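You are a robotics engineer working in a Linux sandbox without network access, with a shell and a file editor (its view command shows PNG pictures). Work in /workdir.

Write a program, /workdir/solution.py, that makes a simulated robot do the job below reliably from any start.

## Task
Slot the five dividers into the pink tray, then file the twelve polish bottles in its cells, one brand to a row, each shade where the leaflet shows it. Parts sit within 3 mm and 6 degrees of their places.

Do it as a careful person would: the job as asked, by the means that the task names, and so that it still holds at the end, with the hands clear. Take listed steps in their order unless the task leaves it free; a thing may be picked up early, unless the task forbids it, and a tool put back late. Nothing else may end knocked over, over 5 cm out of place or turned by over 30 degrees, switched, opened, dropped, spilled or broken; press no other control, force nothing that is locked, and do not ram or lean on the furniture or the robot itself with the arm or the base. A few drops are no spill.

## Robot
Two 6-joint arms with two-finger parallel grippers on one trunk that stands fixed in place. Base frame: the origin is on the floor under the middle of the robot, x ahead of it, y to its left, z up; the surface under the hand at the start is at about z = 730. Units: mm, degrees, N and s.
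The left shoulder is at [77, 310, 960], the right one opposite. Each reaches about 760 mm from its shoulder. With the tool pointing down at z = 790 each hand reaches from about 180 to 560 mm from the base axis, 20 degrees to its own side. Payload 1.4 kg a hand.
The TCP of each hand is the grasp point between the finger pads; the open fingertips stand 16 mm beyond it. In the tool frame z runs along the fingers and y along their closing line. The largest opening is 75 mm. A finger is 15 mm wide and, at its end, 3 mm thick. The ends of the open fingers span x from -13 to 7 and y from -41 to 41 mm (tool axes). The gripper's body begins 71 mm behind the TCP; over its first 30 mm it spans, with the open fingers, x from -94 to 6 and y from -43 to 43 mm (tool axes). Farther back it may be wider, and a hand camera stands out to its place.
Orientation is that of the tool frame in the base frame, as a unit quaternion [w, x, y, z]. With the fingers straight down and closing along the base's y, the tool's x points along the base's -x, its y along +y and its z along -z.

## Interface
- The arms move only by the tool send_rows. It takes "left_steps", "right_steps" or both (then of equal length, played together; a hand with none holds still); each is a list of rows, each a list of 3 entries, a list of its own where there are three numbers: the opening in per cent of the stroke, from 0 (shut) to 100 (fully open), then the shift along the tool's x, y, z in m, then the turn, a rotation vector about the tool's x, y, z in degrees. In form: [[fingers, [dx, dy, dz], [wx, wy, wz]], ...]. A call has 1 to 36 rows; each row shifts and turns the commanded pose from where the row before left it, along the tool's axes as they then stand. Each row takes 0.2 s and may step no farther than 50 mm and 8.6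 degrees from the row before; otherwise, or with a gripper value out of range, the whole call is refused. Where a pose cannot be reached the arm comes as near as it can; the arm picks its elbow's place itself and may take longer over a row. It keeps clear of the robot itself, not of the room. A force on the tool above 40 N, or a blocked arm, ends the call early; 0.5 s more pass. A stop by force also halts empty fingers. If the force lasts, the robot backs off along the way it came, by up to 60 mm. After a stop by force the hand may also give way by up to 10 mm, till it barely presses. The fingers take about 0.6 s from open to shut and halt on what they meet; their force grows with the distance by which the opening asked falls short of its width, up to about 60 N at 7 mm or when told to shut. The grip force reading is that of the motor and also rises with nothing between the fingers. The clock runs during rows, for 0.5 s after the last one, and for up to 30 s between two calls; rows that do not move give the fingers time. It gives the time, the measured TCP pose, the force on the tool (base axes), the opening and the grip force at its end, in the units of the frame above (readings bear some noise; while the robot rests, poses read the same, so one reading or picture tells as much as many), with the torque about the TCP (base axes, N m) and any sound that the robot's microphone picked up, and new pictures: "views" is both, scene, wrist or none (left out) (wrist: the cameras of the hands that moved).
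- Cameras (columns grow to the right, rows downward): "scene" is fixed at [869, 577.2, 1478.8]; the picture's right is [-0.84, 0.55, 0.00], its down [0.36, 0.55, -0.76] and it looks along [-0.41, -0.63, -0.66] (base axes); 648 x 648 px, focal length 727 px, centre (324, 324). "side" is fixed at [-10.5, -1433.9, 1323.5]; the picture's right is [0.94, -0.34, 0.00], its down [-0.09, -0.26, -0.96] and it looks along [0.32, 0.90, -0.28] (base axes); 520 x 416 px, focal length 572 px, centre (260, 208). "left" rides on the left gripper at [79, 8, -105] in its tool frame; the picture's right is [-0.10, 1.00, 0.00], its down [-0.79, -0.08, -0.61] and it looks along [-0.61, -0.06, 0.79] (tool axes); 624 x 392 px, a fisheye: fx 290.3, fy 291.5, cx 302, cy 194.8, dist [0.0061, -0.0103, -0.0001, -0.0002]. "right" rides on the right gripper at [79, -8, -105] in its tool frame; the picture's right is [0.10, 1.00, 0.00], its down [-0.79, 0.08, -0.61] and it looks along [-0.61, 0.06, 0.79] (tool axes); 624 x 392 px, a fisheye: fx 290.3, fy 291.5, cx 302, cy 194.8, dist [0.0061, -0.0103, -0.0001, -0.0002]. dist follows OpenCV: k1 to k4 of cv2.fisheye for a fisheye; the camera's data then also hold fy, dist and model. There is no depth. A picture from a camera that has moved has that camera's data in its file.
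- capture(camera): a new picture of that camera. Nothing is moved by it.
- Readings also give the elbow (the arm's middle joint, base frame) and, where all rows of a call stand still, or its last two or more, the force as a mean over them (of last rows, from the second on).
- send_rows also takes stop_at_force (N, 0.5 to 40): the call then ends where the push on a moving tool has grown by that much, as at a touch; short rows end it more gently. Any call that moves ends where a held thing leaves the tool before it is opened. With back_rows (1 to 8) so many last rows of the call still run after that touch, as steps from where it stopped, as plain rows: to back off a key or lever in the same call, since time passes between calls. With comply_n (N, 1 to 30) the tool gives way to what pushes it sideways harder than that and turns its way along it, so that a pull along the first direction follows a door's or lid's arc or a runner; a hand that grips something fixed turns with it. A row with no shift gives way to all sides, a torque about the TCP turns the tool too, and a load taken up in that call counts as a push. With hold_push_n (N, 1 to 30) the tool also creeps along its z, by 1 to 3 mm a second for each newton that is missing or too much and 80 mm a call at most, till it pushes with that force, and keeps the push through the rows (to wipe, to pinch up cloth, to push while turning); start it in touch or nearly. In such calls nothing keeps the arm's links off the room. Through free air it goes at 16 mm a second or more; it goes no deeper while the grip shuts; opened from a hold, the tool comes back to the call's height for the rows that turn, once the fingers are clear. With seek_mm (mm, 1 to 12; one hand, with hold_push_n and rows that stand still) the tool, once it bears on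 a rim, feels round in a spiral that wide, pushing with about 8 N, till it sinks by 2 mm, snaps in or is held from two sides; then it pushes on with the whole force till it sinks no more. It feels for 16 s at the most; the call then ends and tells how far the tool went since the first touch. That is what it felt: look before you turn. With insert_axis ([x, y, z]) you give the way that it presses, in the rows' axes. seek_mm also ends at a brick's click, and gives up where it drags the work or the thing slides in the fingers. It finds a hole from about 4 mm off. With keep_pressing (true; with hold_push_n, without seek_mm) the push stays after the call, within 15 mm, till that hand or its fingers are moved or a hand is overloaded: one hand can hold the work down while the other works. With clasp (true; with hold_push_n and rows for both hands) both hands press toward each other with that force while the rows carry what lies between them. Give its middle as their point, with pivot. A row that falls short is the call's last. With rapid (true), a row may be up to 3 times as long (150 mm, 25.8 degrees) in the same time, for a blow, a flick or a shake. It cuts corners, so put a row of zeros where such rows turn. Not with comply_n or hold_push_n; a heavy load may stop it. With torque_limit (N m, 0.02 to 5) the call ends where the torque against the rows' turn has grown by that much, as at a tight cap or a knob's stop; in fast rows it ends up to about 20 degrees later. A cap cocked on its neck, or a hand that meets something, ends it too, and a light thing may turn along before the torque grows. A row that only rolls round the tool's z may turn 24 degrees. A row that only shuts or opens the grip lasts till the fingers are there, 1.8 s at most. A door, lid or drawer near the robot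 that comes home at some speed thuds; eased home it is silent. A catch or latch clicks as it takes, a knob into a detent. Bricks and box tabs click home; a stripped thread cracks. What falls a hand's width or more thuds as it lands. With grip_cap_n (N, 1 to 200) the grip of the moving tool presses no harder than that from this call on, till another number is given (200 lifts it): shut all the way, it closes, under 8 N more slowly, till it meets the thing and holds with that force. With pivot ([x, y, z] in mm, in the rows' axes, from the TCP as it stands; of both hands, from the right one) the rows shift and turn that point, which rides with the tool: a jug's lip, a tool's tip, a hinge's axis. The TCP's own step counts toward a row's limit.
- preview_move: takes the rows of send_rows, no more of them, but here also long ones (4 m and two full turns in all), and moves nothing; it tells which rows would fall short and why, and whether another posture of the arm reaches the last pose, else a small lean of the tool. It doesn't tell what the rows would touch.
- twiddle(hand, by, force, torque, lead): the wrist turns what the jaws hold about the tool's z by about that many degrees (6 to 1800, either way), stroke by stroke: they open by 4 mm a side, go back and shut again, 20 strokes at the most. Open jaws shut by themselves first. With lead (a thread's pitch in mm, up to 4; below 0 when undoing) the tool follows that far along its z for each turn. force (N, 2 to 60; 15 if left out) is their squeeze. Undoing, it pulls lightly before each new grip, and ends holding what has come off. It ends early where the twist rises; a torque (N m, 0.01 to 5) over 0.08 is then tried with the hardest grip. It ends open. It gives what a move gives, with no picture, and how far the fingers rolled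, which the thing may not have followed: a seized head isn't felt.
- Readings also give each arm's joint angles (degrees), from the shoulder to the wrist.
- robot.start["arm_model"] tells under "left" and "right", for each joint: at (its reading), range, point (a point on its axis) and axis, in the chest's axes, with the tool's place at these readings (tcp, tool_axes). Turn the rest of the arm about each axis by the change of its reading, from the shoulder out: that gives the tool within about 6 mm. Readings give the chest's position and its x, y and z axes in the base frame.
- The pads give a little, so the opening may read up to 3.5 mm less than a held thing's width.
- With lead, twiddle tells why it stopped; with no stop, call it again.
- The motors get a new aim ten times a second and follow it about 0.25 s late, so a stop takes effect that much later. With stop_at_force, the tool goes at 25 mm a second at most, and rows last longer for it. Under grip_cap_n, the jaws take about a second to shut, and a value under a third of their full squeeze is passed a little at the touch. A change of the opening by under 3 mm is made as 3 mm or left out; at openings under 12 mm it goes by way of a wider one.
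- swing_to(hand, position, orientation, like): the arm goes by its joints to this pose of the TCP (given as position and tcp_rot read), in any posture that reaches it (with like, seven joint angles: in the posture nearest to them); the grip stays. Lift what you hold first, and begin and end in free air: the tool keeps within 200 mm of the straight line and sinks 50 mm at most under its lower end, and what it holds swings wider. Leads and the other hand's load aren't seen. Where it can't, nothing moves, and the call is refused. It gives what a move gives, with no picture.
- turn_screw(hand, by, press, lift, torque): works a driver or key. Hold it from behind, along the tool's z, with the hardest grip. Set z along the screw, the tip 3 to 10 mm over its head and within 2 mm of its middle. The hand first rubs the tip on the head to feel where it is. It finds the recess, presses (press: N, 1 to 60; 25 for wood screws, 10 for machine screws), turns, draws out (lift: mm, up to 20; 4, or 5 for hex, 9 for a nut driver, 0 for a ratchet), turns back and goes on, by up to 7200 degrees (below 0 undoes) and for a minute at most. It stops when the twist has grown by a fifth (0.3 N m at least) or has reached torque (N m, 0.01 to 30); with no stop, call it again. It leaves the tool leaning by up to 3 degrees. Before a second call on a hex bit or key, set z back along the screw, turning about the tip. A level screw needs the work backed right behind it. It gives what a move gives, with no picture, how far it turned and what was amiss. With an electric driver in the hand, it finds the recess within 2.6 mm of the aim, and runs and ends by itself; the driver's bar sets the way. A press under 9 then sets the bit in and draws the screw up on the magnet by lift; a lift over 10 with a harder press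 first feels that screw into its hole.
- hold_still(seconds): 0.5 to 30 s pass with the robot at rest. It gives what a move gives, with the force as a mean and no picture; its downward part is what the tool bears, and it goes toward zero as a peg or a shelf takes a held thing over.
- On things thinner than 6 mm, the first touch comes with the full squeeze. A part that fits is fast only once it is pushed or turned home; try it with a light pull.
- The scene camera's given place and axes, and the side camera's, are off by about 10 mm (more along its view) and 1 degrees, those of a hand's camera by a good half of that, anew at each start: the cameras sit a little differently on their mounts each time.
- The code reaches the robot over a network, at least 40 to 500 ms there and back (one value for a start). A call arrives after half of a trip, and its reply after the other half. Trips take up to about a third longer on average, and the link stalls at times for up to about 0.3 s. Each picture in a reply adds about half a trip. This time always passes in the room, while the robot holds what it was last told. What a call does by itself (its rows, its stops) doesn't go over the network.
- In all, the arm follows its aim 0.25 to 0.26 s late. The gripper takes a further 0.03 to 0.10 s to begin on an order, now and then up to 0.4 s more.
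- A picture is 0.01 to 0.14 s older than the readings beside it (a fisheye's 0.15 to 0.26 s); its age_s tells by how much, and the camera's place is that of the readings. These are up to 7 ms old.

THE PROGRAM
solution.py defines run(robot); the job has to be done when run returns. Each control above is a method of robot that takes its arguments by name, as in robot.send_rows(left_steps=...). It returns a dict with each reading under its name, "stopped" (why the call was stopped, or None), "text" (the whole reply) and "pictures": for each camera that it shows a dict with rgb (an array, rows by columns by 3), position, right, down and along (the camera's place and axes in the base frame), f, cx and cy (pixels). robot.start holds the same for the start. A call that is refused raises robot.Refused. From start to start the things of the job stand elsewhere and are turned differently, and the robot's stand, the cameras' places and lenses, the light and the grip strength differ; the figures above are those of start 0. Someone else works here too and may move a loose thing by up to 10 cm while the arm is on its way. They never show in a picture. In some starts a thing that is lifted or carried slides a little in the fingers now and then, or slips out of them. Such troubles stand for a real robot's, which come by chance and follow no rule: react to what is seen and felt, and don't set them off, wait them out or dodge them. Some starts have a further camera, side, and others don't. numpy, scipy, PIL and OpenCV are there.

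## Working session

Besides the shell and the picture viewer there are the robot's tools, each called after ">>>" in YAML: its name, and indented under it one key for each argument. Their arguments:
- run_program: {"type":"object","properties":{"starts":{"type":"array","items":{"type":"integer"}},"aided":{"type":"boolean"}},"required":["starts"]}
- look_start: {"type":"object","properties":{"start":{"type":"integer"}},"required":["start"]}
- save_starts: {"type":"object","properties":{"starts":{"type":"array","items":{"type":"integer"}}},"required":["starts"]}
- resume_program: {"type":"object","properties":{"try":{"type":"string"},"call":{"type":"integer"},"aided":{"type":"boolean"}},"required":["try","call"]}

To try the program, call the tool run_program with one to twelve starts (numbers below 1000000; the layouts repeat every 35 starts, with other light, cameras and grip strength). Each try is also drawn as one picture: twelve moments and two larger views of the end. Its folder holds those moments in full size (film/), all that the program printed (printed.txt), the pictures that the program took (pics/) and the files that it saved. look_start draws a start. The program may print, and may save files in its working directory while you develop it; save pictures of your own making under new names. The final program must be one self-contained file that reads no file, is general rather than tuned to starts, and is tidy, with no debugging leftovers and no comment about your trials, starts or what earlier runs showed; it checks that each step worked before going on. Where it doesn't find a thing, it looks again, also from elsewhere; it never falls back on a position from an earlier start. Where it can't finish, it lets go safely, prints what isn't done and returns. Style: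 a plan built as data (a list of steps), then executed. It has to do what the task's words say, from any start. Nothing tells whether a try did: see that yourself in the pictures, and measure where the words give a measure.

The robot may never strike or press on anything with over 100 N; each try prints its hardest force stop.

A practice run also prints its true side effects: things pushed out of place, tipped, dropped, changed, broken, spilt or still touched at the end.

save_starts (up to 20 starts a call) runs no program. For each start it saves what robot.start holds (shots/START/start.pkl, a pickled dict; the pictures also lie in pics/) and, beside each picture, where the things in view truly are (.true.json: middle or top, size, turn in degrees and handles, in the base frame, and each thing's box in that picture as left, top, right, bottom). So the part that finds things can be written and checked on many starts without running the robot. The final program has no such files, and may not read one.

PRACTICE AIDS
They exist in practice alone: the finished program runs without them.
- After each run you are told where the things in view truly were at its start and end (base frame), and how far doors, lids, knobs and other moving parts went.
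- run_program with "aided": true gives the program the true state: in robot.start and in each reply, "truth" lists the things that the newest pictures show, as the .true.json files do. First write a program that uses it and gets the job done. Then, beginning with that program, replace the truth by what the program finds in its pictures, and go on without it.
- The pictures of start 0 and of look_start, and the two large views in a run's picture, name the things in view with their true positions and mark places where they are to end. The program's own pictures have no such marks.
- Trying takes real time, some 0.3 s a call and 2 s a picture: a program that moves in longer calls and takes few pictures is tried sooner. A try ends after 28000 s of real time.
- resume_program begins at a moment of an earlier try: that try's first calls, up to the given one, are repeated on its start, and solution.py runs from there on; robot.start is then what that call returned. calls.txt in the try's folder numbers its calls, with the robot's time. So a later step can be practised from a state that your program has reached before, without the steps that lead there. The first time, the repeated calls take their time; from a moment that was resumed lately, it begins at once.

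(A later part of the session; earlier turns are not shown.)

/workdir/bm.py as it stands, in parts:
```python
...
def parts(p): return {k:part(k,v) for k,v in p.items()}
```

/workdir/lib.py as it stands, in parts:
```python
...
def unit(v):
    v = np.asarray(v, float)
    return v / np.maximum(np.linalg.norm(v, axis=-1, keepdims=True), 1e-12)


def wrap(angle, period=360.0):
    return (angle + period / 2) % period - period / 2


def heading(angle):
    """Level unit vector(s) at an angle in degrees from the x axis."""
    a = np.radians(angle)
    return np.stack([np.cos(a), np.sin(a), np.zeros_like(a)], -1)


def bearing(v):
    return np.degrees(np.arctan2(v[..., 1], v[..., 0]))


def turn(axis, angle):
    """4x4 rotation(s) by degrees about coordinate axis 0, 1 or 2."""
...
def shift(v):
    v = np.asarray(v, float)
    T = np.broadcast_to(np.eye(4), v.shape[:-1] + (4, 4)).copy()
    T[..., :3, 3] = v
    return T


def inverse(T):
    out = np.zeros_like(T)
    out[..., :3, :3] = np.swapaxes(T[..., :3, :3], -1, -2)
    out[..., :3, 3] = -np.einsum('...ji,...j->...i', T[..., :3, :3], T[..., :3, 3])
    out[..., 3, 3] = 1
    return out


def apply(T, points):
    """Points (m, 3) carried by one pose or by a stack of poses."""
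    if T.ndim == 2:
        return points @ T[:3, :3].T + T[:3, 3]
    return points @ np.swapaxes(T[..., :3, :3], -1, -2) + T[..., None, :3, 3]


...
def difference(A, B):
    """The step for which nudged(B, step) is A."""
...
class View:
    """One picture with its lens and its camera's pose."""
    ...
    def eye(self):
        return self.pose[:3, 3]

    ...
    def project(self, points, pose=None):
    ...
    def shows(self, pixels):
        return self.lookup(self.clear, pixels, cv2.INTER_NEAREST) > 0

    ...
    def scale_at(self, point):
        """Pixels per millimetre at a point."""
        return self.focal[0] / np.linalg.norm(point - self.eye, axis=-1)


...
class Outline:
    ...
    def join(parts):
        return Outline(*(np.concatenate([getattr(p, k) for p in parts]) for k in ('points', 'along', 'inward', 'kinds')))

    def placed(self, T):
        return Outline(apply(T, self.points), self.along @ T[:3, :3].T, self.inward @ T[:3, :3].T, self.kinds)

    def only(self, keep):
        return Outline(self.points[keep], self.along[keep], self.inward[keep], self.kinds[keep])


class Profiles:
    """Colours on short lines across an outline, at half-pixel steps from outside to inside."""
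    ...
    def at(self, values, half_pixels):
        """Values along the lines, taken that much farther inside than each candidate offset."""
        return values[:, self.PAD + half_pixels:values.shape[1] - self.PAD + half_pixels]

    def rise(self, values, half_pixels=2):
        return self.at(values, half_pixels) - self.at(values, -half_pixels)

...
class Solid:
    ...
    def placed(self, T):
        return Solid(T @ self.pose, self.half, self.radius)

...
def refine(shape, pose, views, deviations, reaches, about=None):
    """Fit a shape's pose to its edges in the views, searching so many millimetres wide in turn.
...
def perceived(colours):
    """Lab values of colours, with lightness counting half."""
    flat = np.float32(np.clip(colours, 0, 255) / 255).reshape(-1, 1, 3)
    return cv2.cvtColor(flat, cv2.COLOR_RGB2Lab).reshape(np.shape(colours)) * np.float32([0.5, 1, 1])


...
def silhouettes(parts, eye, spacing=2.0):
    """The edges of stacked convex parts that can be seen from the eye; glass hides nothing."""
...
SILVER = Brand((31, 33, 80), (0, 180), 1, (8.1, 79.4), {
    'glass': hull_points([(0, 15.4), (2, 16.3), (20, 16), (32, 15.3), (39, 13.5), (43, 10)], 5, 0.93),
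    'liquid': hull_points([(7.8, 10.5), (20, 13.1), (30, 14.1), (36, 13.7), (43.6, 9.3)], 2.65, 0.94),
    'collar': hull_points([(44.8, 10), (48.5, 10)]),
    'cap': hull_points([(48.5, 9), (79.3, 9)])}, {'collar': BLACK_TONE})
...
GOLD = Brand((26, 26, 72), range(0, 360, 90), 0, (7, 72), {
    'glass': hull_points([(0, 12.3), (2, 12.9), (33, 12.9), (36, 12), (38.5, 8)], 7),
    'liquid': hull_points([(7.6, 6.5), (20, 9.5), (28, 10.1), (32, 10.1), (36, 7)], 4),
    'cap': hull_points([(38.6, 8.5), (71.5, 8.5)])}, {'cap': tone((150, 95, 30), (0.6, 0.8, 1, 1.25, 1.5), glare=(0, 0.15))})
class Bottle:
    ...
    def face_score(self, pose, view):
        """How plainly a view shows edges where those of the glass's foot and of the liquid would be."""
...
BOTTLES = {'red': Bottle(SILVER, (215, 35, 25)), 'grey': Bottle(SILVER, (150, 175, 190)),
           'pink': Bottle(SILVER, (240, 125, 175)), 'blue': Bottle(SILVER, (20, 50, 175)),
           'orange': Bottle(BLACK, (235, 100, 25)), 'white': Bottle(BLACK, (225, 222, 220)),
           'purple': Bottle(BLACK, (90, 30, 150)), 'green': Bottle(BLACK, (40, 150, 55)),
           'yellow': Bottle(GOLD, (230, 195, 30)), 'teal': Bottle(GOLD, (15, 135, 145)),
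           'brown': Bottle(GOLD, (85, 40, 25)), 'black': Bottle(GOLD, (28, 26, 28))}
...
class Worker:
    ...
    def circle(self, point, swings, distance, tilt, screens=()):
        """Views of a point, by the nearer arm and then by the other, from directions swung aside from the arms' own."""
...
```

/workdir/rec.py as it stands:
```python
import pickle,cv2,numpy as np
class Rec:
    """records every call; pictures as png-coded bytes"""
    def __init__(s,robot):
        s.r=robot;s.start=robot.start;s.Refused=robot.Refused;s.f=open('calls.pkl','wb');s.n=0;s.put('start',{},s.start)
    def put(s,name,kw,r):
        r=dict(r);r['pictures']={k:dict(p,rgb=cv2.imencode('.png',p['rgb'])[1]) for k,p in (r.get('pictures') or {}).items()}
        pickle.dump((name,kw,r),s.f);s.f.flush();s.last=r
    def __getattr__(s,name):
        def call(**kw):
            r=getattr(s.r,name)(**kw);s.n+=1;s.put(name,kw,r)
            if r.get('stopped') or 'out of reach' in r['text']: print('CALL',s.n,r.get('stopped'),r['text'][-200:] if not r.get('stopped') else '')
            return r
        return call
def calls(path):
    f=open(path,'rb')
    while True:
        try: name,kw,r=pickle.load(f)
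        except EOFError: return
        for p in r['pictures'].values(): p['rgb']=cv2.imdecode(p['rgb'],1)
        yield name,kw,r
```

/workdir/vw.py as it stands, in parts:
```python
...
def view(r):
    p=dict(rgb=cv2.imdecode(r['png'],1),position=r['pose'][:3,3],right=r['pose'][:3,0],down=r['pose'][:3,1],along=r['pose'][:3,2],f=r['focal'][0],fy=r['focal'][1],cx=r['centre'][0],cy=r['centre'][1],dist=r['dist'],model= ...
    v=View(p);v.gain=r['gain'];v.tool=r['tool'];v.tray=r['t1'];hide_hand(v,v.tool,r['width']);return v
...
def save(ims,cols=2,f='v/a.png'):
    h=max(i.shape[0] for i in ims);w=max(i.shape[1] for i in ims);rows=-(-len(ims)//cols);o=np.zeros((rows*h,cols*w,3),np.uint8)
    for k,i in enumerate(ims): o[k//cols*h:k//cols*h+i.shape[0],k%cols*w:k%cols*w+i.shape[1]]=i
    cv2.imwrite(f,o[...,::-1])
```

>>> run_program:
  starts: [401,400]
  aided: true

```text
start 401: the program ran to its end; ended at 1088 s after 475 calls; force stops 0; side effects: none; picture: runs/039_start401/film.png
truly, at the start (base frame, mm): long divider middle [270.0, 170.0, 749.0], turned -90.0 degrees; long divider middle [307.0, 170.0, 749.0], turned -90.0 degrees; short divider middle [257.0, 0.0, 749.0], turned -90.0 degrees; short divider middle [290.0, 0.0, 749.0], turned -90.0 degrees; short divider middle [323.0, 0.0, 749.0], turned -90.0 degrees; polish bottle middle [529.0, -122.0, 776.0], turned -38.0 degrees; polish bottle middle [552.0, 167.0, 776.0], turned -15.0 degrees; polish bottle middle [589.0, -188.0, 770.0], turned -27.0 degrees; polish bottle middle [440.0, 325.0, 776.0], turned -76.0 degrees; polish bottle middle [353.0, 178.0, 778.0], turned -39.0 degrees; polish bottle middle [343.0, -156.0, 778.0], turned -51.0 degrees; polish bottle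 middle [493.0, 330.0, 778.0], turned 30.0 degrees; polish bottle middle [516.0, -267.0, 742.0], turned 3.0 degrees; polish bottle middle [594.0, -119.0, 766.0], turned -174.0 degrees; polish bottle middle [357.0, 351.0, 772.0], turned 37.0 degrees; polish bottle middle [528.0, -66.0, 772.0], turned 171.0 degrees
truly, at the end (base frame, mm): long divider middle [430.0, 87.0, 753.0], turned -90.0 degrees; long divider middle [470.0, 87.0, 753.0], turned -90.0 degrees; short divider middle [451.0, 46.0, 753.0], turned 0.0 degrees; short divider middle [450.0, 128.0, 753.0], turned 0.0 degrees; short divider middle [450.0, 87.0, 753.0], turned 0.0 degrees; polish bottle middle [491.0, 148.0, 780.0], turned -88.0 degrees; polish bottle middle [492.0, 107.0, 780.0], turned -89.0 degrees; polish bottle middle [493.0, 66.0, 780.0], turned 90.0 degrees; polish bottle middle [492.0, 26.0, 780.0], turned -90.0 degrees; polish bottle middle [451.0, 148.0, 782.0], turned -97.0 degrees; polish bottle middle [451.0, 107.0, 782.0], turned -63.0 degrees; polish bottle middle [451.0, 65.0, 782.0], turned -74.0 degrees; polish bottle middle [451.0, 25.0, 782.0], turned -101.0 degrees; polish bottle middle [410.0, 148.0, 776.0], turned -90.0 degrees; polish bottle middle [410.0, 107.0, 776.0], turned 1.0 degrees; polish bottle middle [410.0, 67.0, 776.0], turned 180.0 degrees
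All dividers and bottles are in their places.

start 400: the program ran to its end; ended at 968 s after 463 calls; force stops 0; side effects: none; picture: runs/039_start400/film.png
truly, at the start (base frame, mm): long divider middle [270.0, 170.0, 749.0], turned -90.0 degrees; long divider middle [307.0, 170.0, 749.0], turned -90.0 degrees; short divider middle [257.0, 0.0, 749.0], turned -90.0 degrees; short divider middle [290.0, 0.0, 749.0], turned -90.0 degrees; short divider middle [323.0, 0.0, 749.0], turned -90.0 degrees; polish bottle middle [516.0, -143.0, 776.0], turned 120.0 degrees; polish bottle middle [543.0, 241.0, 776.0], turned -91.0 degrees; polish bottle middle [433.0, -101.0, 776.0], turned 178.0 degrees; polish bottle middle [426.0, 350.0, 776.0], turned 174.0 degrees; polish bottle middle [420.0, 248.0, 778.0], turned 131.0 degrees; polish bottle middle [375.0, -244.0, 772.0], turned -179.0 degrees; polish bottle middle [544.0, 341.0, 778.0], turned -143.0 degrees; polish bottle middle [378.0, -106.0, 778.0], turned 177.0 degrees; polish bottle middle [597.0, -173.0, 766.0], turned 53.0 degrees; polish bottle middle [372.0, 305.0, 772.0], turned 171.0 degrees; polish bottle middle [510.0, -80.0, 772.0], turned -83.0 degrees
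truly, at the end (base frame, mm): long divider middle [433.0, 87.0, 753.0], turned -90.0 degrees; long divider middle [473.0, 88.0, 753.0], turned -90.0 degrees; short divider middle [453.0, 87.0, 753.0], turned 0.0 degrees; short divider middle [453.0, 129.0, 753.0], turned 0.0 degrees; short divider middle [453.0, 46.0, 753.0], turned 0.0 degrees; polish bottle middle [493.0, 149.0, 780.0], turned 90.0 degrees; polish bottle middle [492.0, 109.0, 780.0], turned -90.0 degrees; polish bottle middle [494.0, 68.0, 780.0], turned 91.0 degrees; polish bottle middle [494.0, 27.0, 780.0], turned 90.0 degrees; polish bottle middle [453.0, 149.0, 782.0], turned -4.0 degrees; polish bottle middle [453.0, 110.0, 782.0], turned 166.0 degrees; polish bottle middle [453.0, 66.0, 782.0], turned 52.0 degrees; polish bottle middle [453.0, 27.0, 782.0], turned -122.0 degrees; polish bottle middle [412.0, 149.0, 776.0], turned -2.0 degrees; polish bottle middle [411.0, 108.0, 776.0], turned -89.0 degrees; polish bottle middle [413.0, 67.0, 776.0], turned -89.0 degrees
All dividers and bottles are in their places.
```

```bash
cd /workdir && export OMP_NUM_THREADS=1 OPENBLAS_NUM_THREADS=1 && cat o1.txt; grep -h "faces" runs/039_start401/log.txt runs/039_start400/log.txt | cut -c1-110; (time python3 t160.py '039*') 2>&1 | tail -5; cat o1.txt
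```

```text
Trouble: the right arm stopped short: stopped in row 6 (right hand): the held thing left the tool; the commanded pose is now the measured one
Trouble: the white slipped out of the fingers
Trouble: the grey would not go in
Trouble: the right arm stopped short: stopped in row 7 (right hand): the held thing left the tool; the commanded pose is now the measured one
Trouble: the grey slipped out of the fingers
Trouble: the purple would not go in
Trouble: the purple would not go in
033_start367 8
033_start370 8
033_start373 9
033_start374 10
033_start375 8
033_start376 8
Trouble: the right arm stopped short: stopped in row 7 (right hand): the held thing left the tool; the commanded pose is now the measured one
Trouble: the pink slipped out of the fingers
Trouble: the pink is not where it was
034_start367 9
034_start377 11
Trouble: the fingers did not get round the black
Trouble: the fingers did not get round the black
Trouble: the right arm stopped short: out of reach
Trouble: the right arm stopped short: out of reach
Trouble: the right arm stopped short: out of reach
Trouble: the right arm stopped short: out of reach
Trouble: the fingers did not get round the red
Trouble: the fingers did not get round the red
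Trouble: the fingers did not get round the red
Trouble: the fingers did not get round the red
Trouble: the fingers did not get round the red
Trouble: the fingers did not get round the red
Trouble: the fingers did not get round the red
034_start380 12
034_start382 8
034_start383 8
Trouble: the fingers missed the black
Trouble: the fingers missed the black
034_start384 9
035_start350 8
035_start351 9
035_start356 10
035_start358 8
164 faces blue 13.8 weight 8.3 3
189 faces pink 63.0 weight 6.4 3
218 faces grey 74.7 weight 4.8 3
222 faces grey 74.2 weight 6.5 4
245 faces red 50.3 weight 12.4 3
331 faces black 2.3 weight 8.3 3
353 faces brown -9.0 weight 9.5 3
378 faces teal 35.7 weight 10.1 3
400 faces yellow 6.0 weight 8.0 3
127 faces blue 85.0 weight 7.4 3
149 faces pink 88.3 weight 8.0 3
169 faces grey -1.7 weight 7.0 3
191 faces red 29.8 weight 8.3 3
294 faces black -26.5 weight 7.9 3
316 faces brown 6.5 weight 10.4 3
344 faces teal -9.3 weight 13.0 3
388 faces yellow -37.0 weight 7.1 3
434 faces yellow -28.5 weight 6.4 3
039_start401 9

real	1m57.799s
user	1m56.541s
sys	0m0.351s
Trouble: the right arm stopped short: stopped in row 6 (right hand): the held thing left the tool; the commanded pose is now the measured one
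Trouble: the white slipped out of the fingers
Trouble: the grey would not go in
Trouble: the right arm stopped short: stopped in row 7 (right hand): the held thing left the tool; the commanded pose is now the measured one
Trouble: the grey slipped out of the fingers
Trouble: the purple would not go in
Trouble: the purple would not go in
033_start367 8
033_start370 8
033_start373 9
033_start374 10
033_start375 8
033_start376 8
Trouble: the right arm stopped short: stopped in row 7 (right hand): the held thing left the tool; the commanded pose is now the measured one
Trouble: the pink slipped out of the fingers
Trouble: the pink is not where it was
034_start367 9
034_start377 11
Trouble: the fingers did not get round the black
Trouble: the fingers did not get round the black
Trouble: the right arm stopped short: out of reach
Trouble: the right arm stopped short: out of reach
Trouble: the right arm stopped short: out of reach
Trouble: the right arm stopped short: out of reach
Trouble: the fingers did not get round the red
Trouble: the fingers did not get round the red
Trouble: the fingers did not get round the red
Trouble: the fingers did not get round the red
Trouble: the fingers did not get round the red
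Trouble: the fingers did not get round the red
Trouble: the fingers did not get round the red
034_start380 12
034_start382 8
034_start383 8
Trouble: the fingers missed the black
Trouble: the fingers missed the black
034_start384 9
035_start350 8
035_start351 9
035_start356 10
035_start358 8
035_start365 8
Trouble: the fingers did not get round the black
Trouble: the fingers did not get round the black
035_start380 10
036_start352 0
```

```bash
cd /workdir && export OMP_NUM_THREADS=1 OPENBLAS_NUM_THREADS=1 && awk '$1>=380' runs/039_start400/log.txt | grep -v "look\|recognise" | cut -c1-150 | head -30; cat > fa.py <<'EOF'
"""load cached face fits"""
import glob,pickle,cv2,numpy as np,os
import lib as L
from lib import *
def load(pat='*',last=True):
    for f in sorted(glob.glob(f'cache/fa_{pat}.pkl')):
        if not os.path.getsize(f): continue
        G=pickle.load(open(f,'rb'))
        for i,g in enumerate(G):
            g['last']=not(i+1<len(G) and G[i+1]['name']==g['name'] and G[i+1]['n']-g['n']<12)
            if last and not g['last']: continue
            V=[]
            for d in g['views']:
                v=View.__new__(View);v.__dict__.update(d);v.rgb=cv2.imdecode(d['rgb'],1);v.clear=cv2.imdecode(d['clear'],0);V.append(v)
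            yield dict(g,views=V,run=f[9:-4],shape=BOTTLES[g['name']])
def crop(v,p,pose=None,parts=None,size=200,half=34):
    c=v.project(apply(p,20*Z));s=size/2/(half*v.scale_at(apply(p,20*Z)))
    M=np.array([[s,0,size/2-s*c[0]],[0,s,size/2-s*c[1]]]);im=cv2.warpAffine(np.uint8(np.clip(v.rgb*v.gain,0,255)),M,(size,size),flags=cv2.INTER_CUBIC)
    if pose is not None:
        o=silhouettes(parts,apply(inverse(pose),v.eye),2.5)
        for q,k in zip(v.project(apply(pose,o.points)),o.kinds): cv2.circle(im,tuple(int(x) for x in (M@np.r_[q,1]).round()),0,(255,0,0) if k=='glass' else (0,255,0),-1)
    return im
EOF
cat > t161.py <<'EOF'
from fa import *
from PIL import Image
rows=[]
for g in load('039_start401'):
    if g['name'] in('grey','blue'):
        rows.append(np.hstack([crop(v,g['out']) for v in g['views'][:6]]))
        if g['name']=='grey': rows.append(np.hstack([crop(v,g['out'],g['out'],g['shape'].brand.parts) for v in g['views'][:6]]))
Image.fromarray(np.vstack(rows)).save('z_w.png')
EOF
python3 t161.py
```

```text
380 DONE is_seated teal [1.3 0.1]
388 faces yellow -37.0 weight 7.1 3
388 MOVE yellow right 3.1 grip [-1.1 -3.1 63.8] [ 0.2  0.6 -0.8] to [391.4 132.  740. ] [0. 0. 1.]
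393 take yellow miss [-0.5 -0.1 -0.   0.  -0.   0.1] q [ 10.4  45.7  90.2   2.9  75.6 -16.9]
394 width 16.8/17.0
397 held [ 1.3 -0.1  0.1  0.   0.  -0. ] 0.54 61 w 16.8
397 over [-1.3 -1.8 -2.2 -1.3 -1.7 -2.2]
399 held [-0.  0. -0. -0.  0.  0.] 0.00 0 w 16.8
399 down 1 [-0.4  1.6  0.6 -0.4  1.6  0.6] felt [1.1 0.3 0.3]
402 held [-0.  0. -0.  0.  0.  0.] 0.00 0 w 16.8
402 down 1 [-0.6  0.4 -0.  -0.8  0.2 -0. ] felt [-0.2  0.1  0.6]
413 MOVE yellow left 1.1 grip [-1.7  0.  64.7] [ 0.3  0.  -0.9] to [456. 323. 736.] [0. 0. 1.]
417 take yellow miss [ 0.6  0.1 -0.2 -0.1  0.2  0. ] q [ 23.8  27.8 111.7  22.9  97.7  24.6]
418 width 16.8/17.0
421 held [ 6.9 -0.  19.3 -0.   0.   0. ] 0.67 77 w 16.0
421 over [ -0.9  -0.8 -21.4  -0.7  -0.8 -21.4]
423 held [-0.1 -0.1  0.   0.   0.  -0. ] 0.61 77 w 16.0
423 over [1.6 0.5 0.9 1.5 0.4 0.9]
425 held [-0.  0. -0. -0.  0. -0.] 0.00 0 w 16.0
425 down 1 [-0.5 -1.   1.  -0.4 -1.   1. ] felt [-0.8 -0.8  0.6]
434 faces yellow -28.5 weight 6.4 3
434 MOVE yellow left 1.2 grip [-0.  -0.9 64.9] [ 0.   0.2 -1. ] to [395.9 131.9 740. ] [0. 0. 1.]
439 take yellow miss [-0.1  0.1 -0.6 -0.  -0.2  0.2] q [-7.  40.6 90.2 43.7 98.5 55.9]
440 width 16.8/17.0
443 held [ 3.3  0.1 18.7  0.1  0.  -0. ] 0.56 72 w 16.0
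443 over [ -0.8   1.  -19.4  -0.9   1.1 -19.4]
445 held [-0.1  0.2  0.1  0.1  0.  -0. ] 0.51 70 w 16.0
445 over [-0.6  0.4 -0.1 -0.7  0.4 -0.1]
447 held [-0.  0. -0.  0. -0. -0.] 0.00 0 w 16.0
447 down 1 [-0.1 -0.3 -0.2 -0.1 -0.4 -0.2] felt [-0.2 -0.7  0.1]
```

View /workdir/z_w.png

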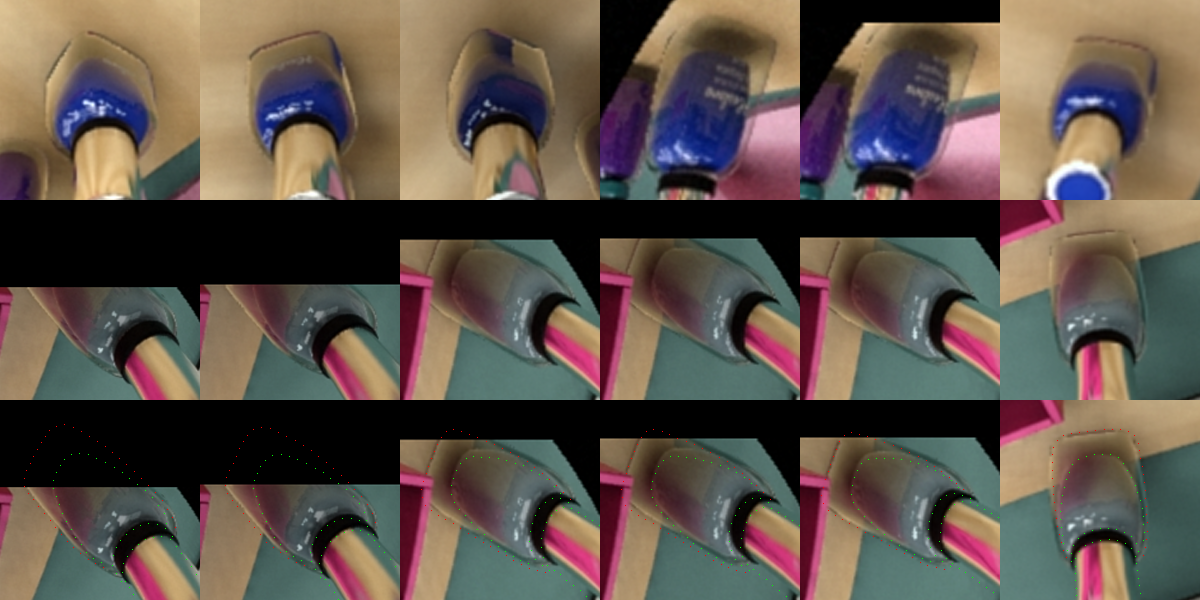

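```bash
cd /workdir && export OMP_NUM_THREADS=1 OPENBLAS_NUM_THREADS=1 && while pgrep -f t160.py >/dev/null; do sleep 10; [ $SECONDS -gt 560 ] && break; done; grep -v Trouble o1.txt | tail -12; pgrep -f t160.py
```

```text
034_start382 8
034_start383 8
034_start384 9
035_start350 8
035_start351 9
035_start356 10
035_start358 8
035_start365 8
035_start380 10
036_start352 0
036_start353 8
036_start354 8
16939
```

```bash
cd /workdir && export OMP_NUM_THREADS=1 OPENBLAS_NUM_THREADS=1 && cat > t162.py <<'EOF'
"""per-view face scores of all cached face fits"""
from fa import *
R=[]
for g in load():
    b=g['shape'];pose=g['out'];yaws=np.arange(0,b.turns[1],6.);mid=apply(pose,24*Z);V=[]
    for v in g['views']:
        own,m=refine(b,pose,[v],(0.7,0.7,0.05,0.02,0.02,0.02),(1.5,1))
        V.append(dict(sc=np.array([b.face_score(own@turn(2,y),v) for y in yaws]),share=m.share,shown=v.shows(v.project(apply(own,b.brand.parts['glass']))).mean(),scale=v.scale_at(mid),dir=unit(apply(inverse(pose),v.eye)-24*Z)))
    R.append(dict(run=g['run'],name=g['name'],n=g['n'],V=V,period=b.turns[1],weight=g['weight']))
pickle.dump(R,open('cache/faces.pkl','wb'));print(len(R))
EOF
cat > t163.py <<'EOF'
import pickle,numpy as np
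from lib import wrap
R=pickle.load(open('cache/faces.pkl','rb'))
def w0(v): return (v['share']>.35)*(v['shown']*min(v['scale'],2)*v['dir'][2])**2
def smooth(sc,P):
    fine=np.arange(0,P,.25);K=np.exp(-.5*(wrap(fine[:,None]-np.arange(0,P,6.),P)/7.5)**2);return fine,K@sc/K.sum(1)
def margin(sc):
    f,s=smooth(sc,180);return s[np.abs(wrap(f,180))<8].max()-s[np.abs(f-90)<8].max(),s[np.abs(wrap(f,180))<8].max()-s[np.abs(wrap(f,90))>35].mean()
if __name__=='__main__':
  for name in ('red','grey','pink','blue'):
    M=[]
    for r in R:
        if r['name']==name:
            w=np.array([w0(v) for v in r['V']]);M.append((*margin(w@np.array([v['sc'] for v in r['V']])/w.sum()),w.sum(),r['run']))
    M.sort();print(name,len(M),'median %.3f'%np.median([m[0] for m in M]),' '.join('%.3f/%.2f/w%.0f/%s'%(m[0],m[1],m[2],m[3][:3]+m[3][9:]) for m in M[:5]))
  A=[(margin(v['sc'])[0],v['dir'][2],v['scale'],v['shown'],np.degrees(np.arctan2(abs(v['dir'][1]),abs(v['dir'][0]))),r['name']=='grey') for r in R if r['period']==180 for v in r['V'] if v['share']>.35];A=np.array(A)
  for col,edges in ((1,(0,.6,.75,.85,.92,1)),(2,(0,1,1.3,1.6,2,9)),(3,(0,.6,.8,.95,1.01)),(4,(0,15,30,45,60,75,90))):
    for a,b in zip(edges,edges[1:]):
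        k=(A[:,col]>=a)&(A[:,col]<b)&((A[:,3]>.9)|(col==3))
        print(col,a,b,*['n%d mean %.3f sd %.3f wrong %.0f%%'%(j.sum(),A[j,0].mean(),A[j,0].std(),100*(A[j,0]<0).mean()) for j in (k&(A[:,5]==0),k&(A[:,5]==1)) if j.any()],sep=' | ')
EOF
while pgrep -f t160.py >/dev/null; do sleep 10; [ $SECONDS -gt 560 ] && break; done; grep -v Trouble o1.txt | tail -3
```

```text
036_start353 8
036_start354 8
036_start371 13
```

```bash
cd /workdir && export OMP_NUM_THREADS=1 OPENBLAS_NUM_THREADS=1 && while pgrep -f t160.py >/dev/null; do sleep 10; [ $SECONDS -gt 400 ] && break; done; grep -v Trouble o1.txt | tail -3; python3 t162.py; python3 t163.py
```

```text
036_start353 8
036_start354 8
036_start371 13
206
red 33 median 0.171 0.063/0.34/w5/035350 0.069/0.37/w5/036372 0.107/0.34/w9/033374 0.123/0.46/w12/039401 0.127/0.36/w11/034383
grey 24 median 0.081 0.021/0.20/w6/034384 0.022/0.25/w5/039401 0.026/0.13/w6/036371 0.034/0.12/w5/035358 0.057/0.33/w10/033370
pink 26 median 0.121 0.070/0.22/w6/039401 0.078/0.20/w5/033374 0.088/0.31/w4/034377 0.091/0.39/w10/035351 0.107/0.36/w8/035380
blue 24 median 0.153 0.084/0.30/w9/035358 0.123/0.39/w9/036354 0.123/0.45/w9/036372 0.128/0.33/w6/036371 0.133/0.33/w8/034380
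1 | 0 | 0.6 | n111 mean 0.075 sd 0.076 wrong 12% | n33 mean 0.031 sd 0.026 wrong 6%
1 | 0.6 | 0.75 | n73 mean 0.107 sd 0.074 wrong 4% | n19 mean 0.066 sd 0.047 wrong 0%
1 | 0.75 | 0.85 | n149 mean 0.124 sd 0.068 wrong 1% | n45 mean 0.062 sd 0.045 wrong 11%
1 | 0.85 | 0.92 | n109 mean 0.140 sd 0.055 wrong 0% | n35 mean 0.080 sd 0.065 wrong 11%
1 | 0.92 | 1 | n8 mean 0.171 sd 0.089 wrong 0% | n6 mean 0.085 sd 0.079 wrong 17%
2 | 0 | 1 | n33 mean 0.097 sd 0.078 wrong 3% | n12 mean 0.030 sd 0.027 wrong 8%
2 | 1 | 1.3 | n71 mean 0.091 sd 0.077 wrong 6% | n23 mean 0.041 sd 0.048 wrong 22%
2 | 1.3 | 1.6 | n87 mean 0.103 sd 0.079 wrong 9% | n23 mean 0.057 sd 0.043 wrong 0%
2 | 1.6 | 2 | n254 mean 0.125 sd 0.065 wrong 2% | n80 mean 0.072 sd 0.056 wrong 8%
2 | 2 | 9 | n5 mean 0.171 sd 0.108 wrong 0%
3 | 0 | 0.6 | n69 mean 0.117 sd 0.174 wrong 13% | n7 mean 0.070 sd 0.062 wrong 14%
3 | 0.6 | 0.8 | n56 mean 0.144 sd 0.113 wrong 7% | n15 mean 0.087 sd 0.042 wrong 0%
3 | 0.8 | 0.95 | n64 mean 0.100 sd 0.077 wrong 8% | n17 mean 0.070 sd 0.060 wrong 6%
3 | 0.95 | 1.01 | n430 mean 0.115 sd 0.073 wrong 3% | n129 mean 0.059 sd 0.051 wrong 9%
4 | 0 | 15 | n55 mean 0.188 sd 0.062 wrong 0% | n24 mean 0.122 sd 0.060 wrong 0%
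4 | 15 | 30 | n103 mean 0.115 sd 0.050 wrong 1% | n19 mean 0.068 sd 0.047 wrong 5%
4 | 30 | 45 | n78 mean 0.058 sd 0.030 wrong 5% | n25 mean 0.053 sd 0.026 wrong 0%
4 | 45 | 60 | n57 mean 0.067 sd 0.058 wrong 9% | n34 mean 0.044 sd 0.033 wrong 9%
4 | 60 | 75 | n82 mean 0.108 sd 0.068 wrong 9% | n13 mean 0.034 sd 0.046 wrong 23%
4 | 75 | 90 | n75 mean 0.158 sd 0.080 wrong 0% | n23 mean 0.039 sd 0.050 wrong 22%
```

```bash
cd /workdir && export OMP_NUM_THREADS=1 OPENBLAS_NUM_THREADS=1; pgrep -af t160.py; grep -v Trouble o1.txt | tail -6; ls -la cache/fa_03[679]* | cut -c25-; cat > t164.py <<'EOF'
from fa import *
from t163 import margin
from PIL import Image
R={(r['run'],r['n']):r for r in pickle.load(open('cache/faces.pkl','rb'))};ims=[]
for g in load():
    r=R.get((g['run'],g['n']))
    if r and g['name']=='grey':
        for v,d in zip(g['views'],r['V']):
            if margin(d['sc'])[0]<0.008 and d['shown']>.9 and d['dir'][2]>.7 and d['scale']>1.5:
                own=refine(g['shape'],g['out'],[v],(0.7,0.7,0.05,0.02,0.02,0.02),(1.5,1))[0];P={'glass':SILVER.parts['glass']}
                ims.append(np.vstack([crop(v,own,size=240,half=28),crop(v,own,own,P,size=240,half=28),crop(v,own,own@turn(2,90),P,size=240,half=28)]));print(g['run'],'%.3f'%margin(d['sc'])[0],d['dir'].round(2),difference(own,g['out'])[:2].round(1))
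Image.fromarray(np.hstack(ims[:6])).save('z_w.png')
EOF
python3 t164.py
```

```text
036_start353 8
036_start354 8
036_start371 13
036_start372 9
036_start378 11
037_start352 11
        5 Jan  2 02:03 cache/fa_036_start352.pkl
 15244178 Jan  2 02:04 cache/fa_036_start353.pkl
 19412226 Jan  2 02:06 cache/fa_036_start354.pkl
 24318950 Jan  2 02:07 cache/fa_036_start371.pkl
 16933399 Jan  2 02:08 cache/fa_036_start372.pkl
 17599537 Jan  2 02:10 cache/fa_036_start378.pkl
 19231588 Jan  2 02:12 cache/fa_037_start352.pkl
        0 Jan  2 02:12 cache/fa_037_start379.pkl
 18285699 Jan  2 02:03 cache/fa_039_start400.pkl
 16654491 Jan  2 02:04 cache/fa_039_start401.pkl
033_start370 -0.052 [0.1 0.5 0.9] [-0.4  0.1]
033_start374 -0.015 [-0.4  0.5  0.8] [ 0.2 -0.1]
034_start380 -0.024 [-0.1 -0.5  0.8] [-0.1 -0.2]
034_start384 -0.013 [ 0.5 -0.5  0.8] [ 0.1 -0.7]
035_start351 -0.013 [ 0.1 -0.7  0.7] [0.3 0. ]
035_start358 -0.002 [-0.6  0.3  0.7] [-0.1  1. ]
035_start380 -0.044 [-0.1 -0.5  0.9] [-0.  -0.3]
039_start401 0.002 [-0.1  0.7  0.7] [-0.   0.7]
039_start401 -0.023 [0.  0.7 0.8] [ 0.2 -0.3]
```

View /workdir/z_w.png

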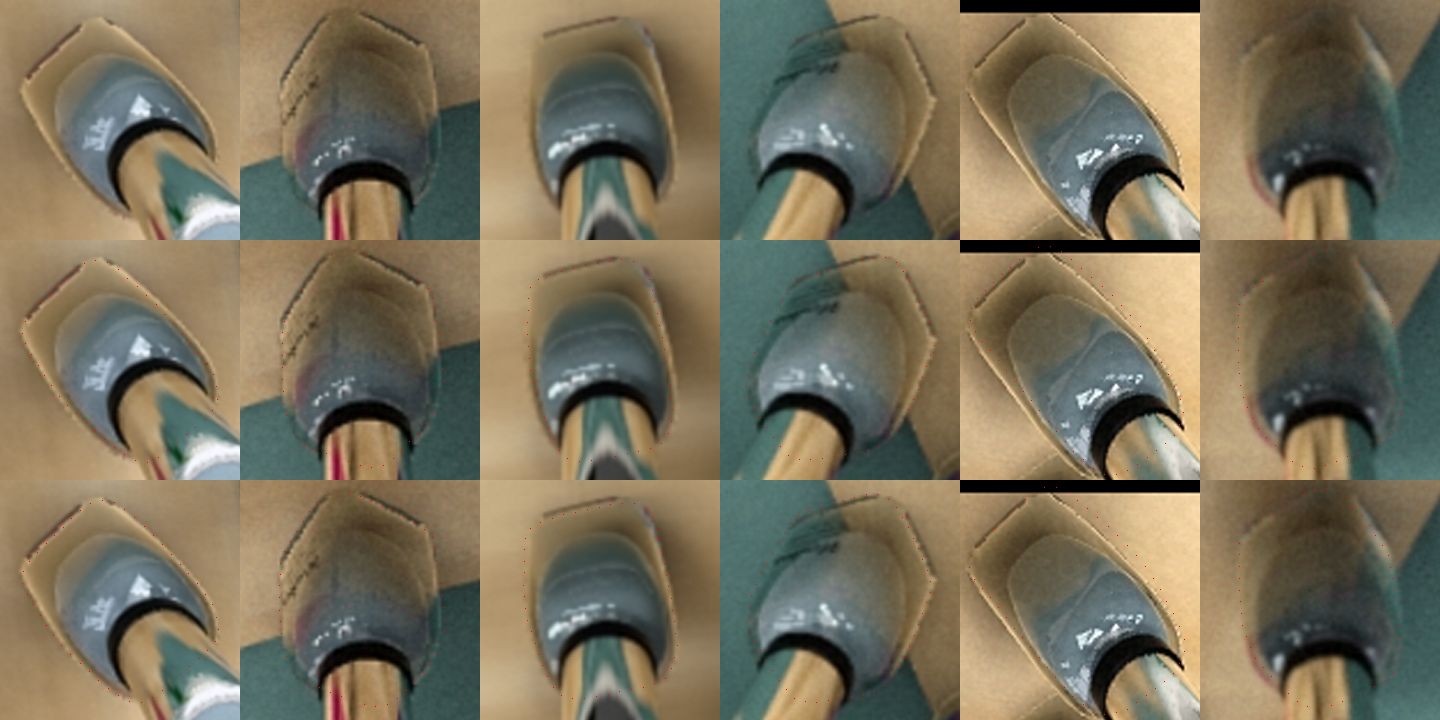

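```bash
cd /workdir && export OMP_NUM_THREADS=1 OPENBLAS_NUM_THREADS=1 && cat > t165.py <<'EOF'
"""crop the good views of all face fits into small stand-alone views"""
from fa import *
D=[]
for i,g in enumerate(load()):
    b=g['shape'];pose=g['out'];mid=apply(pose,24*Z)
    for v in g['views']:
        own,m=refine(b,pose,[v],(0.7,0.7,0.05,0.02,0.02,0.02),(1.5,1))
        px=v.project(apply(own,np.vstack(list(b.brand.parts.values()))));lo=np.maximum(px.min(0).astype(int)-25,0);hi=px.max(0).astype(int)+25
        d={k:getattr(v,k) for k in ('pose','focal','dist','gain','tray')};d.update(rgb=v.rgb[lo[1]:hi[1],lo[0]:hi[0]].copy(),clear=v.clear[lo[1]:hi[1],lo[0]:hi[0]].copy(),centre=v.centre-lo)
        D.append(dict(i=i,run=g['run'],name=g['name'],view=d,own=own,out=pose,first=g['pose'],share=m.share,shown=v.shows(v.project(apply(own,b.brand.parts['glass']))).mean(),scale=v.scale_at(mid),dir=unit(apply(inverse(pose),v.eye)-24*Z)))
pickle.dump(D,open('cache/facecrops.pkl','wb'));print(len(D))
EOF
cat >> fa.py <<'EOF'
def crops():
    D=pickle.load(open('cache/facecrops.pkl','rb'))
    for d in D:
        v=View.__new__(View);v.__dict__.update(d['view']);d['view']=v;d['shape']=BOTTLES[d['name']]
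    return D
EOF
cat > t166.py <<'EOF'
"""mean edge response against offset (mm, + is inside) by place on the glass"""
from fa import *
D=crops();np.set_printoptions(precision=2,suppress=True,linewidth=200);off=np.arange(-2.5,2.6,.25)
for brand in (SILVER,GOLD):
  A=[];E=[]
  for d in D:
    if d['shape'].brand is brand and d['share']>.4 and d['scale']>1.5 and d['dir'][2]>.6:
        v,p=d['view'],d['own'];o=silhouettes(brand.parts,apply(inverse(p),v.eye),1.5);o=o.only(o.kinds=='glass')
        ln=Profiles(v,o.placed(p),6);looks=cv2.blur(perceived(ln.colours),(1,3))
        step=np.linalg.norm(ln.rise(looks,1)+ln.rise(looks,2),axis=-1)/2;ridge=np.linalg.norm(ln.at(looks,0)-(ln.at(looks,3)+ln.at(looks,-3))/2,axis=-1)
        for k in np.flatnonzero(ln.shown.all(1)):
            x,y,z=o.points[k];A.append((z,np.degrees(np.arctan2(abs(y),abs(x))),abs(o.along[k,2])>.5));E.append([np.interp(off*d['scale'],ln.offsets,e[k]/(e[k]+3)) for e in (step,ridge)])
  A=np.array(A);E=np.array(E)
  for side,z0,z1 in ((0,-1,3),(1,1,10),(1,10,18),(1,18,26),(1,26,33),(0,18,45)):
    s=''
    for a,b in zip((0,15,30,40,50,60,75),(15,30,40,50,60,75,90)):
        k=(A[:,0]>=z0)&(A[:,0]<z1)&(A[:,1]>=a)&(A[:,1]<b)&(A[:,2]==side)
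        if k.sum()>60: m=E[k].mean(0);s+=' |%d: r%+.2f %.2f s%+.2f'%(a,off[m[1].argmax()],m[1].max()-m[1].min(),off[m[0].argmax()])
    print(side,z0,z1,s)
EOF
while pgrep -f t160.py >/dev/null; do sleep 10; [ $SECONDS -gt 420 ] && break; done; python3 t165.py && python3 t166.py
```

```text
1757
0 -1 3  |0: r-0.25 0.39 s+0.25 |15: r-0.25 0.39 s+0.25 |30: r+0.00 0.37 s+0.50 |40: r+0.00 0.21 s-0.50 |50: r+0.00 0.20 s-0.50 |60: r+0.00 0.36 s+0.50 |75: r+0.00 0.39 s+0.50
1 1 10  |15: r+0.00 0.41 s+0.75 |30: r+0.50 0.35 s-0.25 |40: r+0.75 0.29 s+0.00 |50: r+0.75 0.30 s+0.00 |60: r+0.25 0.34 s+2.00
1 10 18  |30: r+0.25 0.35 s+2.50 |40: r+0.75 0.30 s+0.00 |50: r+0.75 0.32 s+0.00 |60: r+0.25 0.33 s+2.50
1 18 26  |15: r-0.25 0.31 s+1.75 |30: r+0.00 0.34 s+2.50 |40: r+0.75 0.30 s+2.50 |50: r+0.75 0.33 s+2.50 |60: r+0.50 0.34 s+2.25
1 26 33  |15: r+0.25 0.30 s+1.25 |30: r+1.00 0.37 s+2.00 |40: r+2.00 0.39 s+2.50 |50: r+2.00 0.38 s+2.50 |60: r+0.75 0.35 s+1.75
0 18 45  |0: r+0.00 0.23 s+1.00 |15: r+0.25 0.27 s+1.50 |30: r+1.50 0.34 s+2.25 |40: r+2.00 0.39 s+2.50 |50: r+1.75 0.37 s+2.50 |60: r+0.75 0.26 s+1.75 |75: r+2.25 0.24 s+1.25
0 -1 3  |0: r+0.75 0.17 s+0.00 |15: r+0.50 0.16 s+0.00 |30: r+0.50 0.14 s+0.00 |40: r+0.50 0.11 s+0.00 |50: r+0.50 0.15 s+0.00 |60: r+0.50 0.19 s+0.00 |75: r+0.75 0.20 s+0.00
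1 1 10  |15: r+0.75 0.33 s+1.75 |30: r+0.75 0.31 s+0.00 |40: r+0.75 0.22 s+0.00 |50: r+0.75 0.26 s+0.00 |60: r+0.75 0.32 s+1.75
1 10 18  |30: r+0.75 0.37 s+1.50 |40: r+0.75 0.26 s+0.00 |50: r+0.75 0.28 s+0.00
1 18 26  |30: r+0.50 0.39 s+1.25 |40: r+0.75 0.26 s+0.25 |50: r+0.75 0.28 s+0.25
1 26 33  |30: r+2.50 0.36 s+2.50 |40: r+0.75 0.27 s+0.25 |50: r+0.75 0.26 s+0.75
0 18 45  |0: r+1.25 0.31 s+2.50 |15: r+2.50 0.30 s+2.50 |30: r+0.25 0.27 s-0.25 |40: r+0.25 0.22 s-0.25 |50: r+0.25 0.27 s-0.25 |60: r+2.50 0.31 s+2.50 |75: r+1.25 0.32 s+2.50
```

```bash
cd /workdir && export OMP_NUM_THREADS=1 OPENBLAS_NUM_THREADS=1 && python3 ev.py 039 && cat > t167.py <<'EOF'
"""true yaw errors of the cached face fits"""
from fa import *
out={}
for i,g in enumerate(load()):
    H=pickle.load(open(f"cache/truth_{g['run']}.pkl",'rb'));T0=H[0][1]
    o=min([t['centre'] for t in T0 if 'long' in t['name']],key=lambda c:c[0]);true_board=shift([o[0]+125,o[1]-85,736]);W=true_board@inverse(g['board']);p=W@g['out']
    c=[t for n,T in H if g['n']-6<=n<=g['n'] for t in T if 'bottle' in t['name'] and np.linalg.norm(np.array(t['centre'][:2])-p[:2,3])<8]
    if c: out[i]=wrap(c[-1]['yaw']-90-bearing(p[:3,0]),g['shape'].turns[1])
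    if i in out and abs(out[i])>2.9: print(g['run'],g['name'],'%.1f'%out[i],'w%.1f'%g['weight'])
pickle.dump(out,open('cache/faceerr.pkl','wb'));e=np.array(list(out.values()));print(len(e),i+1,e.mean(),e.std())
EOF
python3 t167.py; pgrep -f t160
```

```text
039_start400 5d 11b yaw 0: 1.0/0 2.3/0 1.1/1 1.1/0 0.1 2.1 0.9 1.1 0.1/-2 1.0/1 1.0/1
039_start401 5d 11b yaw 0: 0.5/2 0.9/1 1.9/0 0.9/0 0.9 0.9 1.7 0.9 0.9/0 0.9/1 0.9/0
035_start350 yellow 3.3 w8.8
036_start371 brown -4.5 w2.5
036_start378 blue -3.0 w5.9
037_start379 yellow 2.9 w12.4
203 231 -0.14033929385551977 1.052735523327364
16939
```

```bash
cd /workdir && export OMP_NUM_THREADS=1 OPENBLAS_NUM_THREADS=1 && pkill -f t160.py; find cache -name 'fa_*' -size 0 -delete; cat > fb.py <<'EOF'
from fa import *
D=crops();ERR=pickle.load(open('cache/faceerr.pkl','rb'))
for d in D: d['true']=d['own']@turn(2,ERR.get(d['i'],0))
def hull(levels,depth):
    c=heading(np.arange(4.5,360,9.0))[:,:2]
    return np.vstack([np.c_[h*c/np.linalg.norm(c,s,axis=1,keepdims=True)*[depth,1],np.full(len(c),z)] for z,h,s in levels])
def responses(parts,pose,view,top):
    o=silhouettes(parts,apply(inverse(pose),view.eye),1.5);o=o.only((o.kinds=='liquid')|(o.kinds=='glass')&(o.points[:,2]<top))
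    ln=Profiles(view,o.placed(pose),0);looks=cv2.blur(perceived(ln.colours),(1,5))
    step=np.linalg.norm(ln.rise(looks,1)+ln.rise(looks,2),axis=-1)[:,0]/2
    ridge=np.linalg.norm(ln.at(looks,0)-(ln.at(looks,3)+ln.at(looks,-3))/2,axis=-1)[:,0]
    k=ln.shown[:,0];return o.only(k),step[k],ridge[k]
EOF
cat > t168.py <<'EOF'
from fb import *
import sys
from scipy.optimize import minimize
brand=(SILVER,GOLD)[int(sys.argv[1])];V=[d for d in D if d['shape'].brand is brand and d['share']>.4 and d['scale']>1.5 and d['dir'][2]>.65 and d['shown']>.9][::2];print(len(V))
def model(x):
    if brand is SILVER: return [(0.3+x[0],16+x[1],5*np.exp(x[2]/3)),(10,16+x[3],4.5*np.exp(x[4]/3)),(22,16+x[5],4*np.exp(x[6]/3)),(32,15+x[7],3*np.exp(x[8]/3)),(39,13,2.6),(43,10,2)],.93+x[9]/16
    return [(0.5+x[0],12.2+x[1],7*np.exp(x[2]/3)),(10,12.4+x[3],7*np.exp(x[4]/3)),(22,12.4+x[5],7*np.exp(x[6]/3)),(33,12.4+x[7],7*np.exp(x[8]/3)),(36,11.5,6),(38.5,8,4)],1
def f(x):
    P={'glass':hull(*model(x)),'cap':brand.parts['cap']};s=[]
    for d in V:
        o,st,r=responses(P,d['true'],d['view'],31);s.append((r/(r+3)).mean())
    return -np.mean(s)
n=10;r=minimize(f,np.zeros(n),method='Nelder-Mead',options=dict(initial_simplex=np.vstack([np.zeros(n),-.4*np.eye(n)]),maxfev=500,xatol=.03,fatol=1e-4))
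print(f(np.zeros(n)),r.fun,r.nfev,np.round(model(r.x)[0],2).tolist(),model(r.x)[1])
EOF
(timeout 550 python3 t168.py 0 > o1.txt 2>&1 &  timeout 550 python3 t168.py 1 > o2.txt 2>&1; wait); cat o1.txt o2.txt
```

```text
166
-0.45898443 -0.4827922284603119 266 [[0.26, 15.64, 4.91], [10.0, 15.79, 3.69], [22.0, 16.16, 3.3], [32.0, 15.42, 3.63], [39.0, 13.0, 2.6], [43.0, 10.0, 2.0]] 0.9431783922717943
191
-0.31911004 -0.3313351273536682 184 [[0.74, 12.03, 7.24], [10.0, 12.08, 6.71], [22.0, 12.36, 7.08], [33.0, 12.32, 6.95], [36.0, 11.5, 6.0], [38.5, 8.0, 4.0]] 1
```

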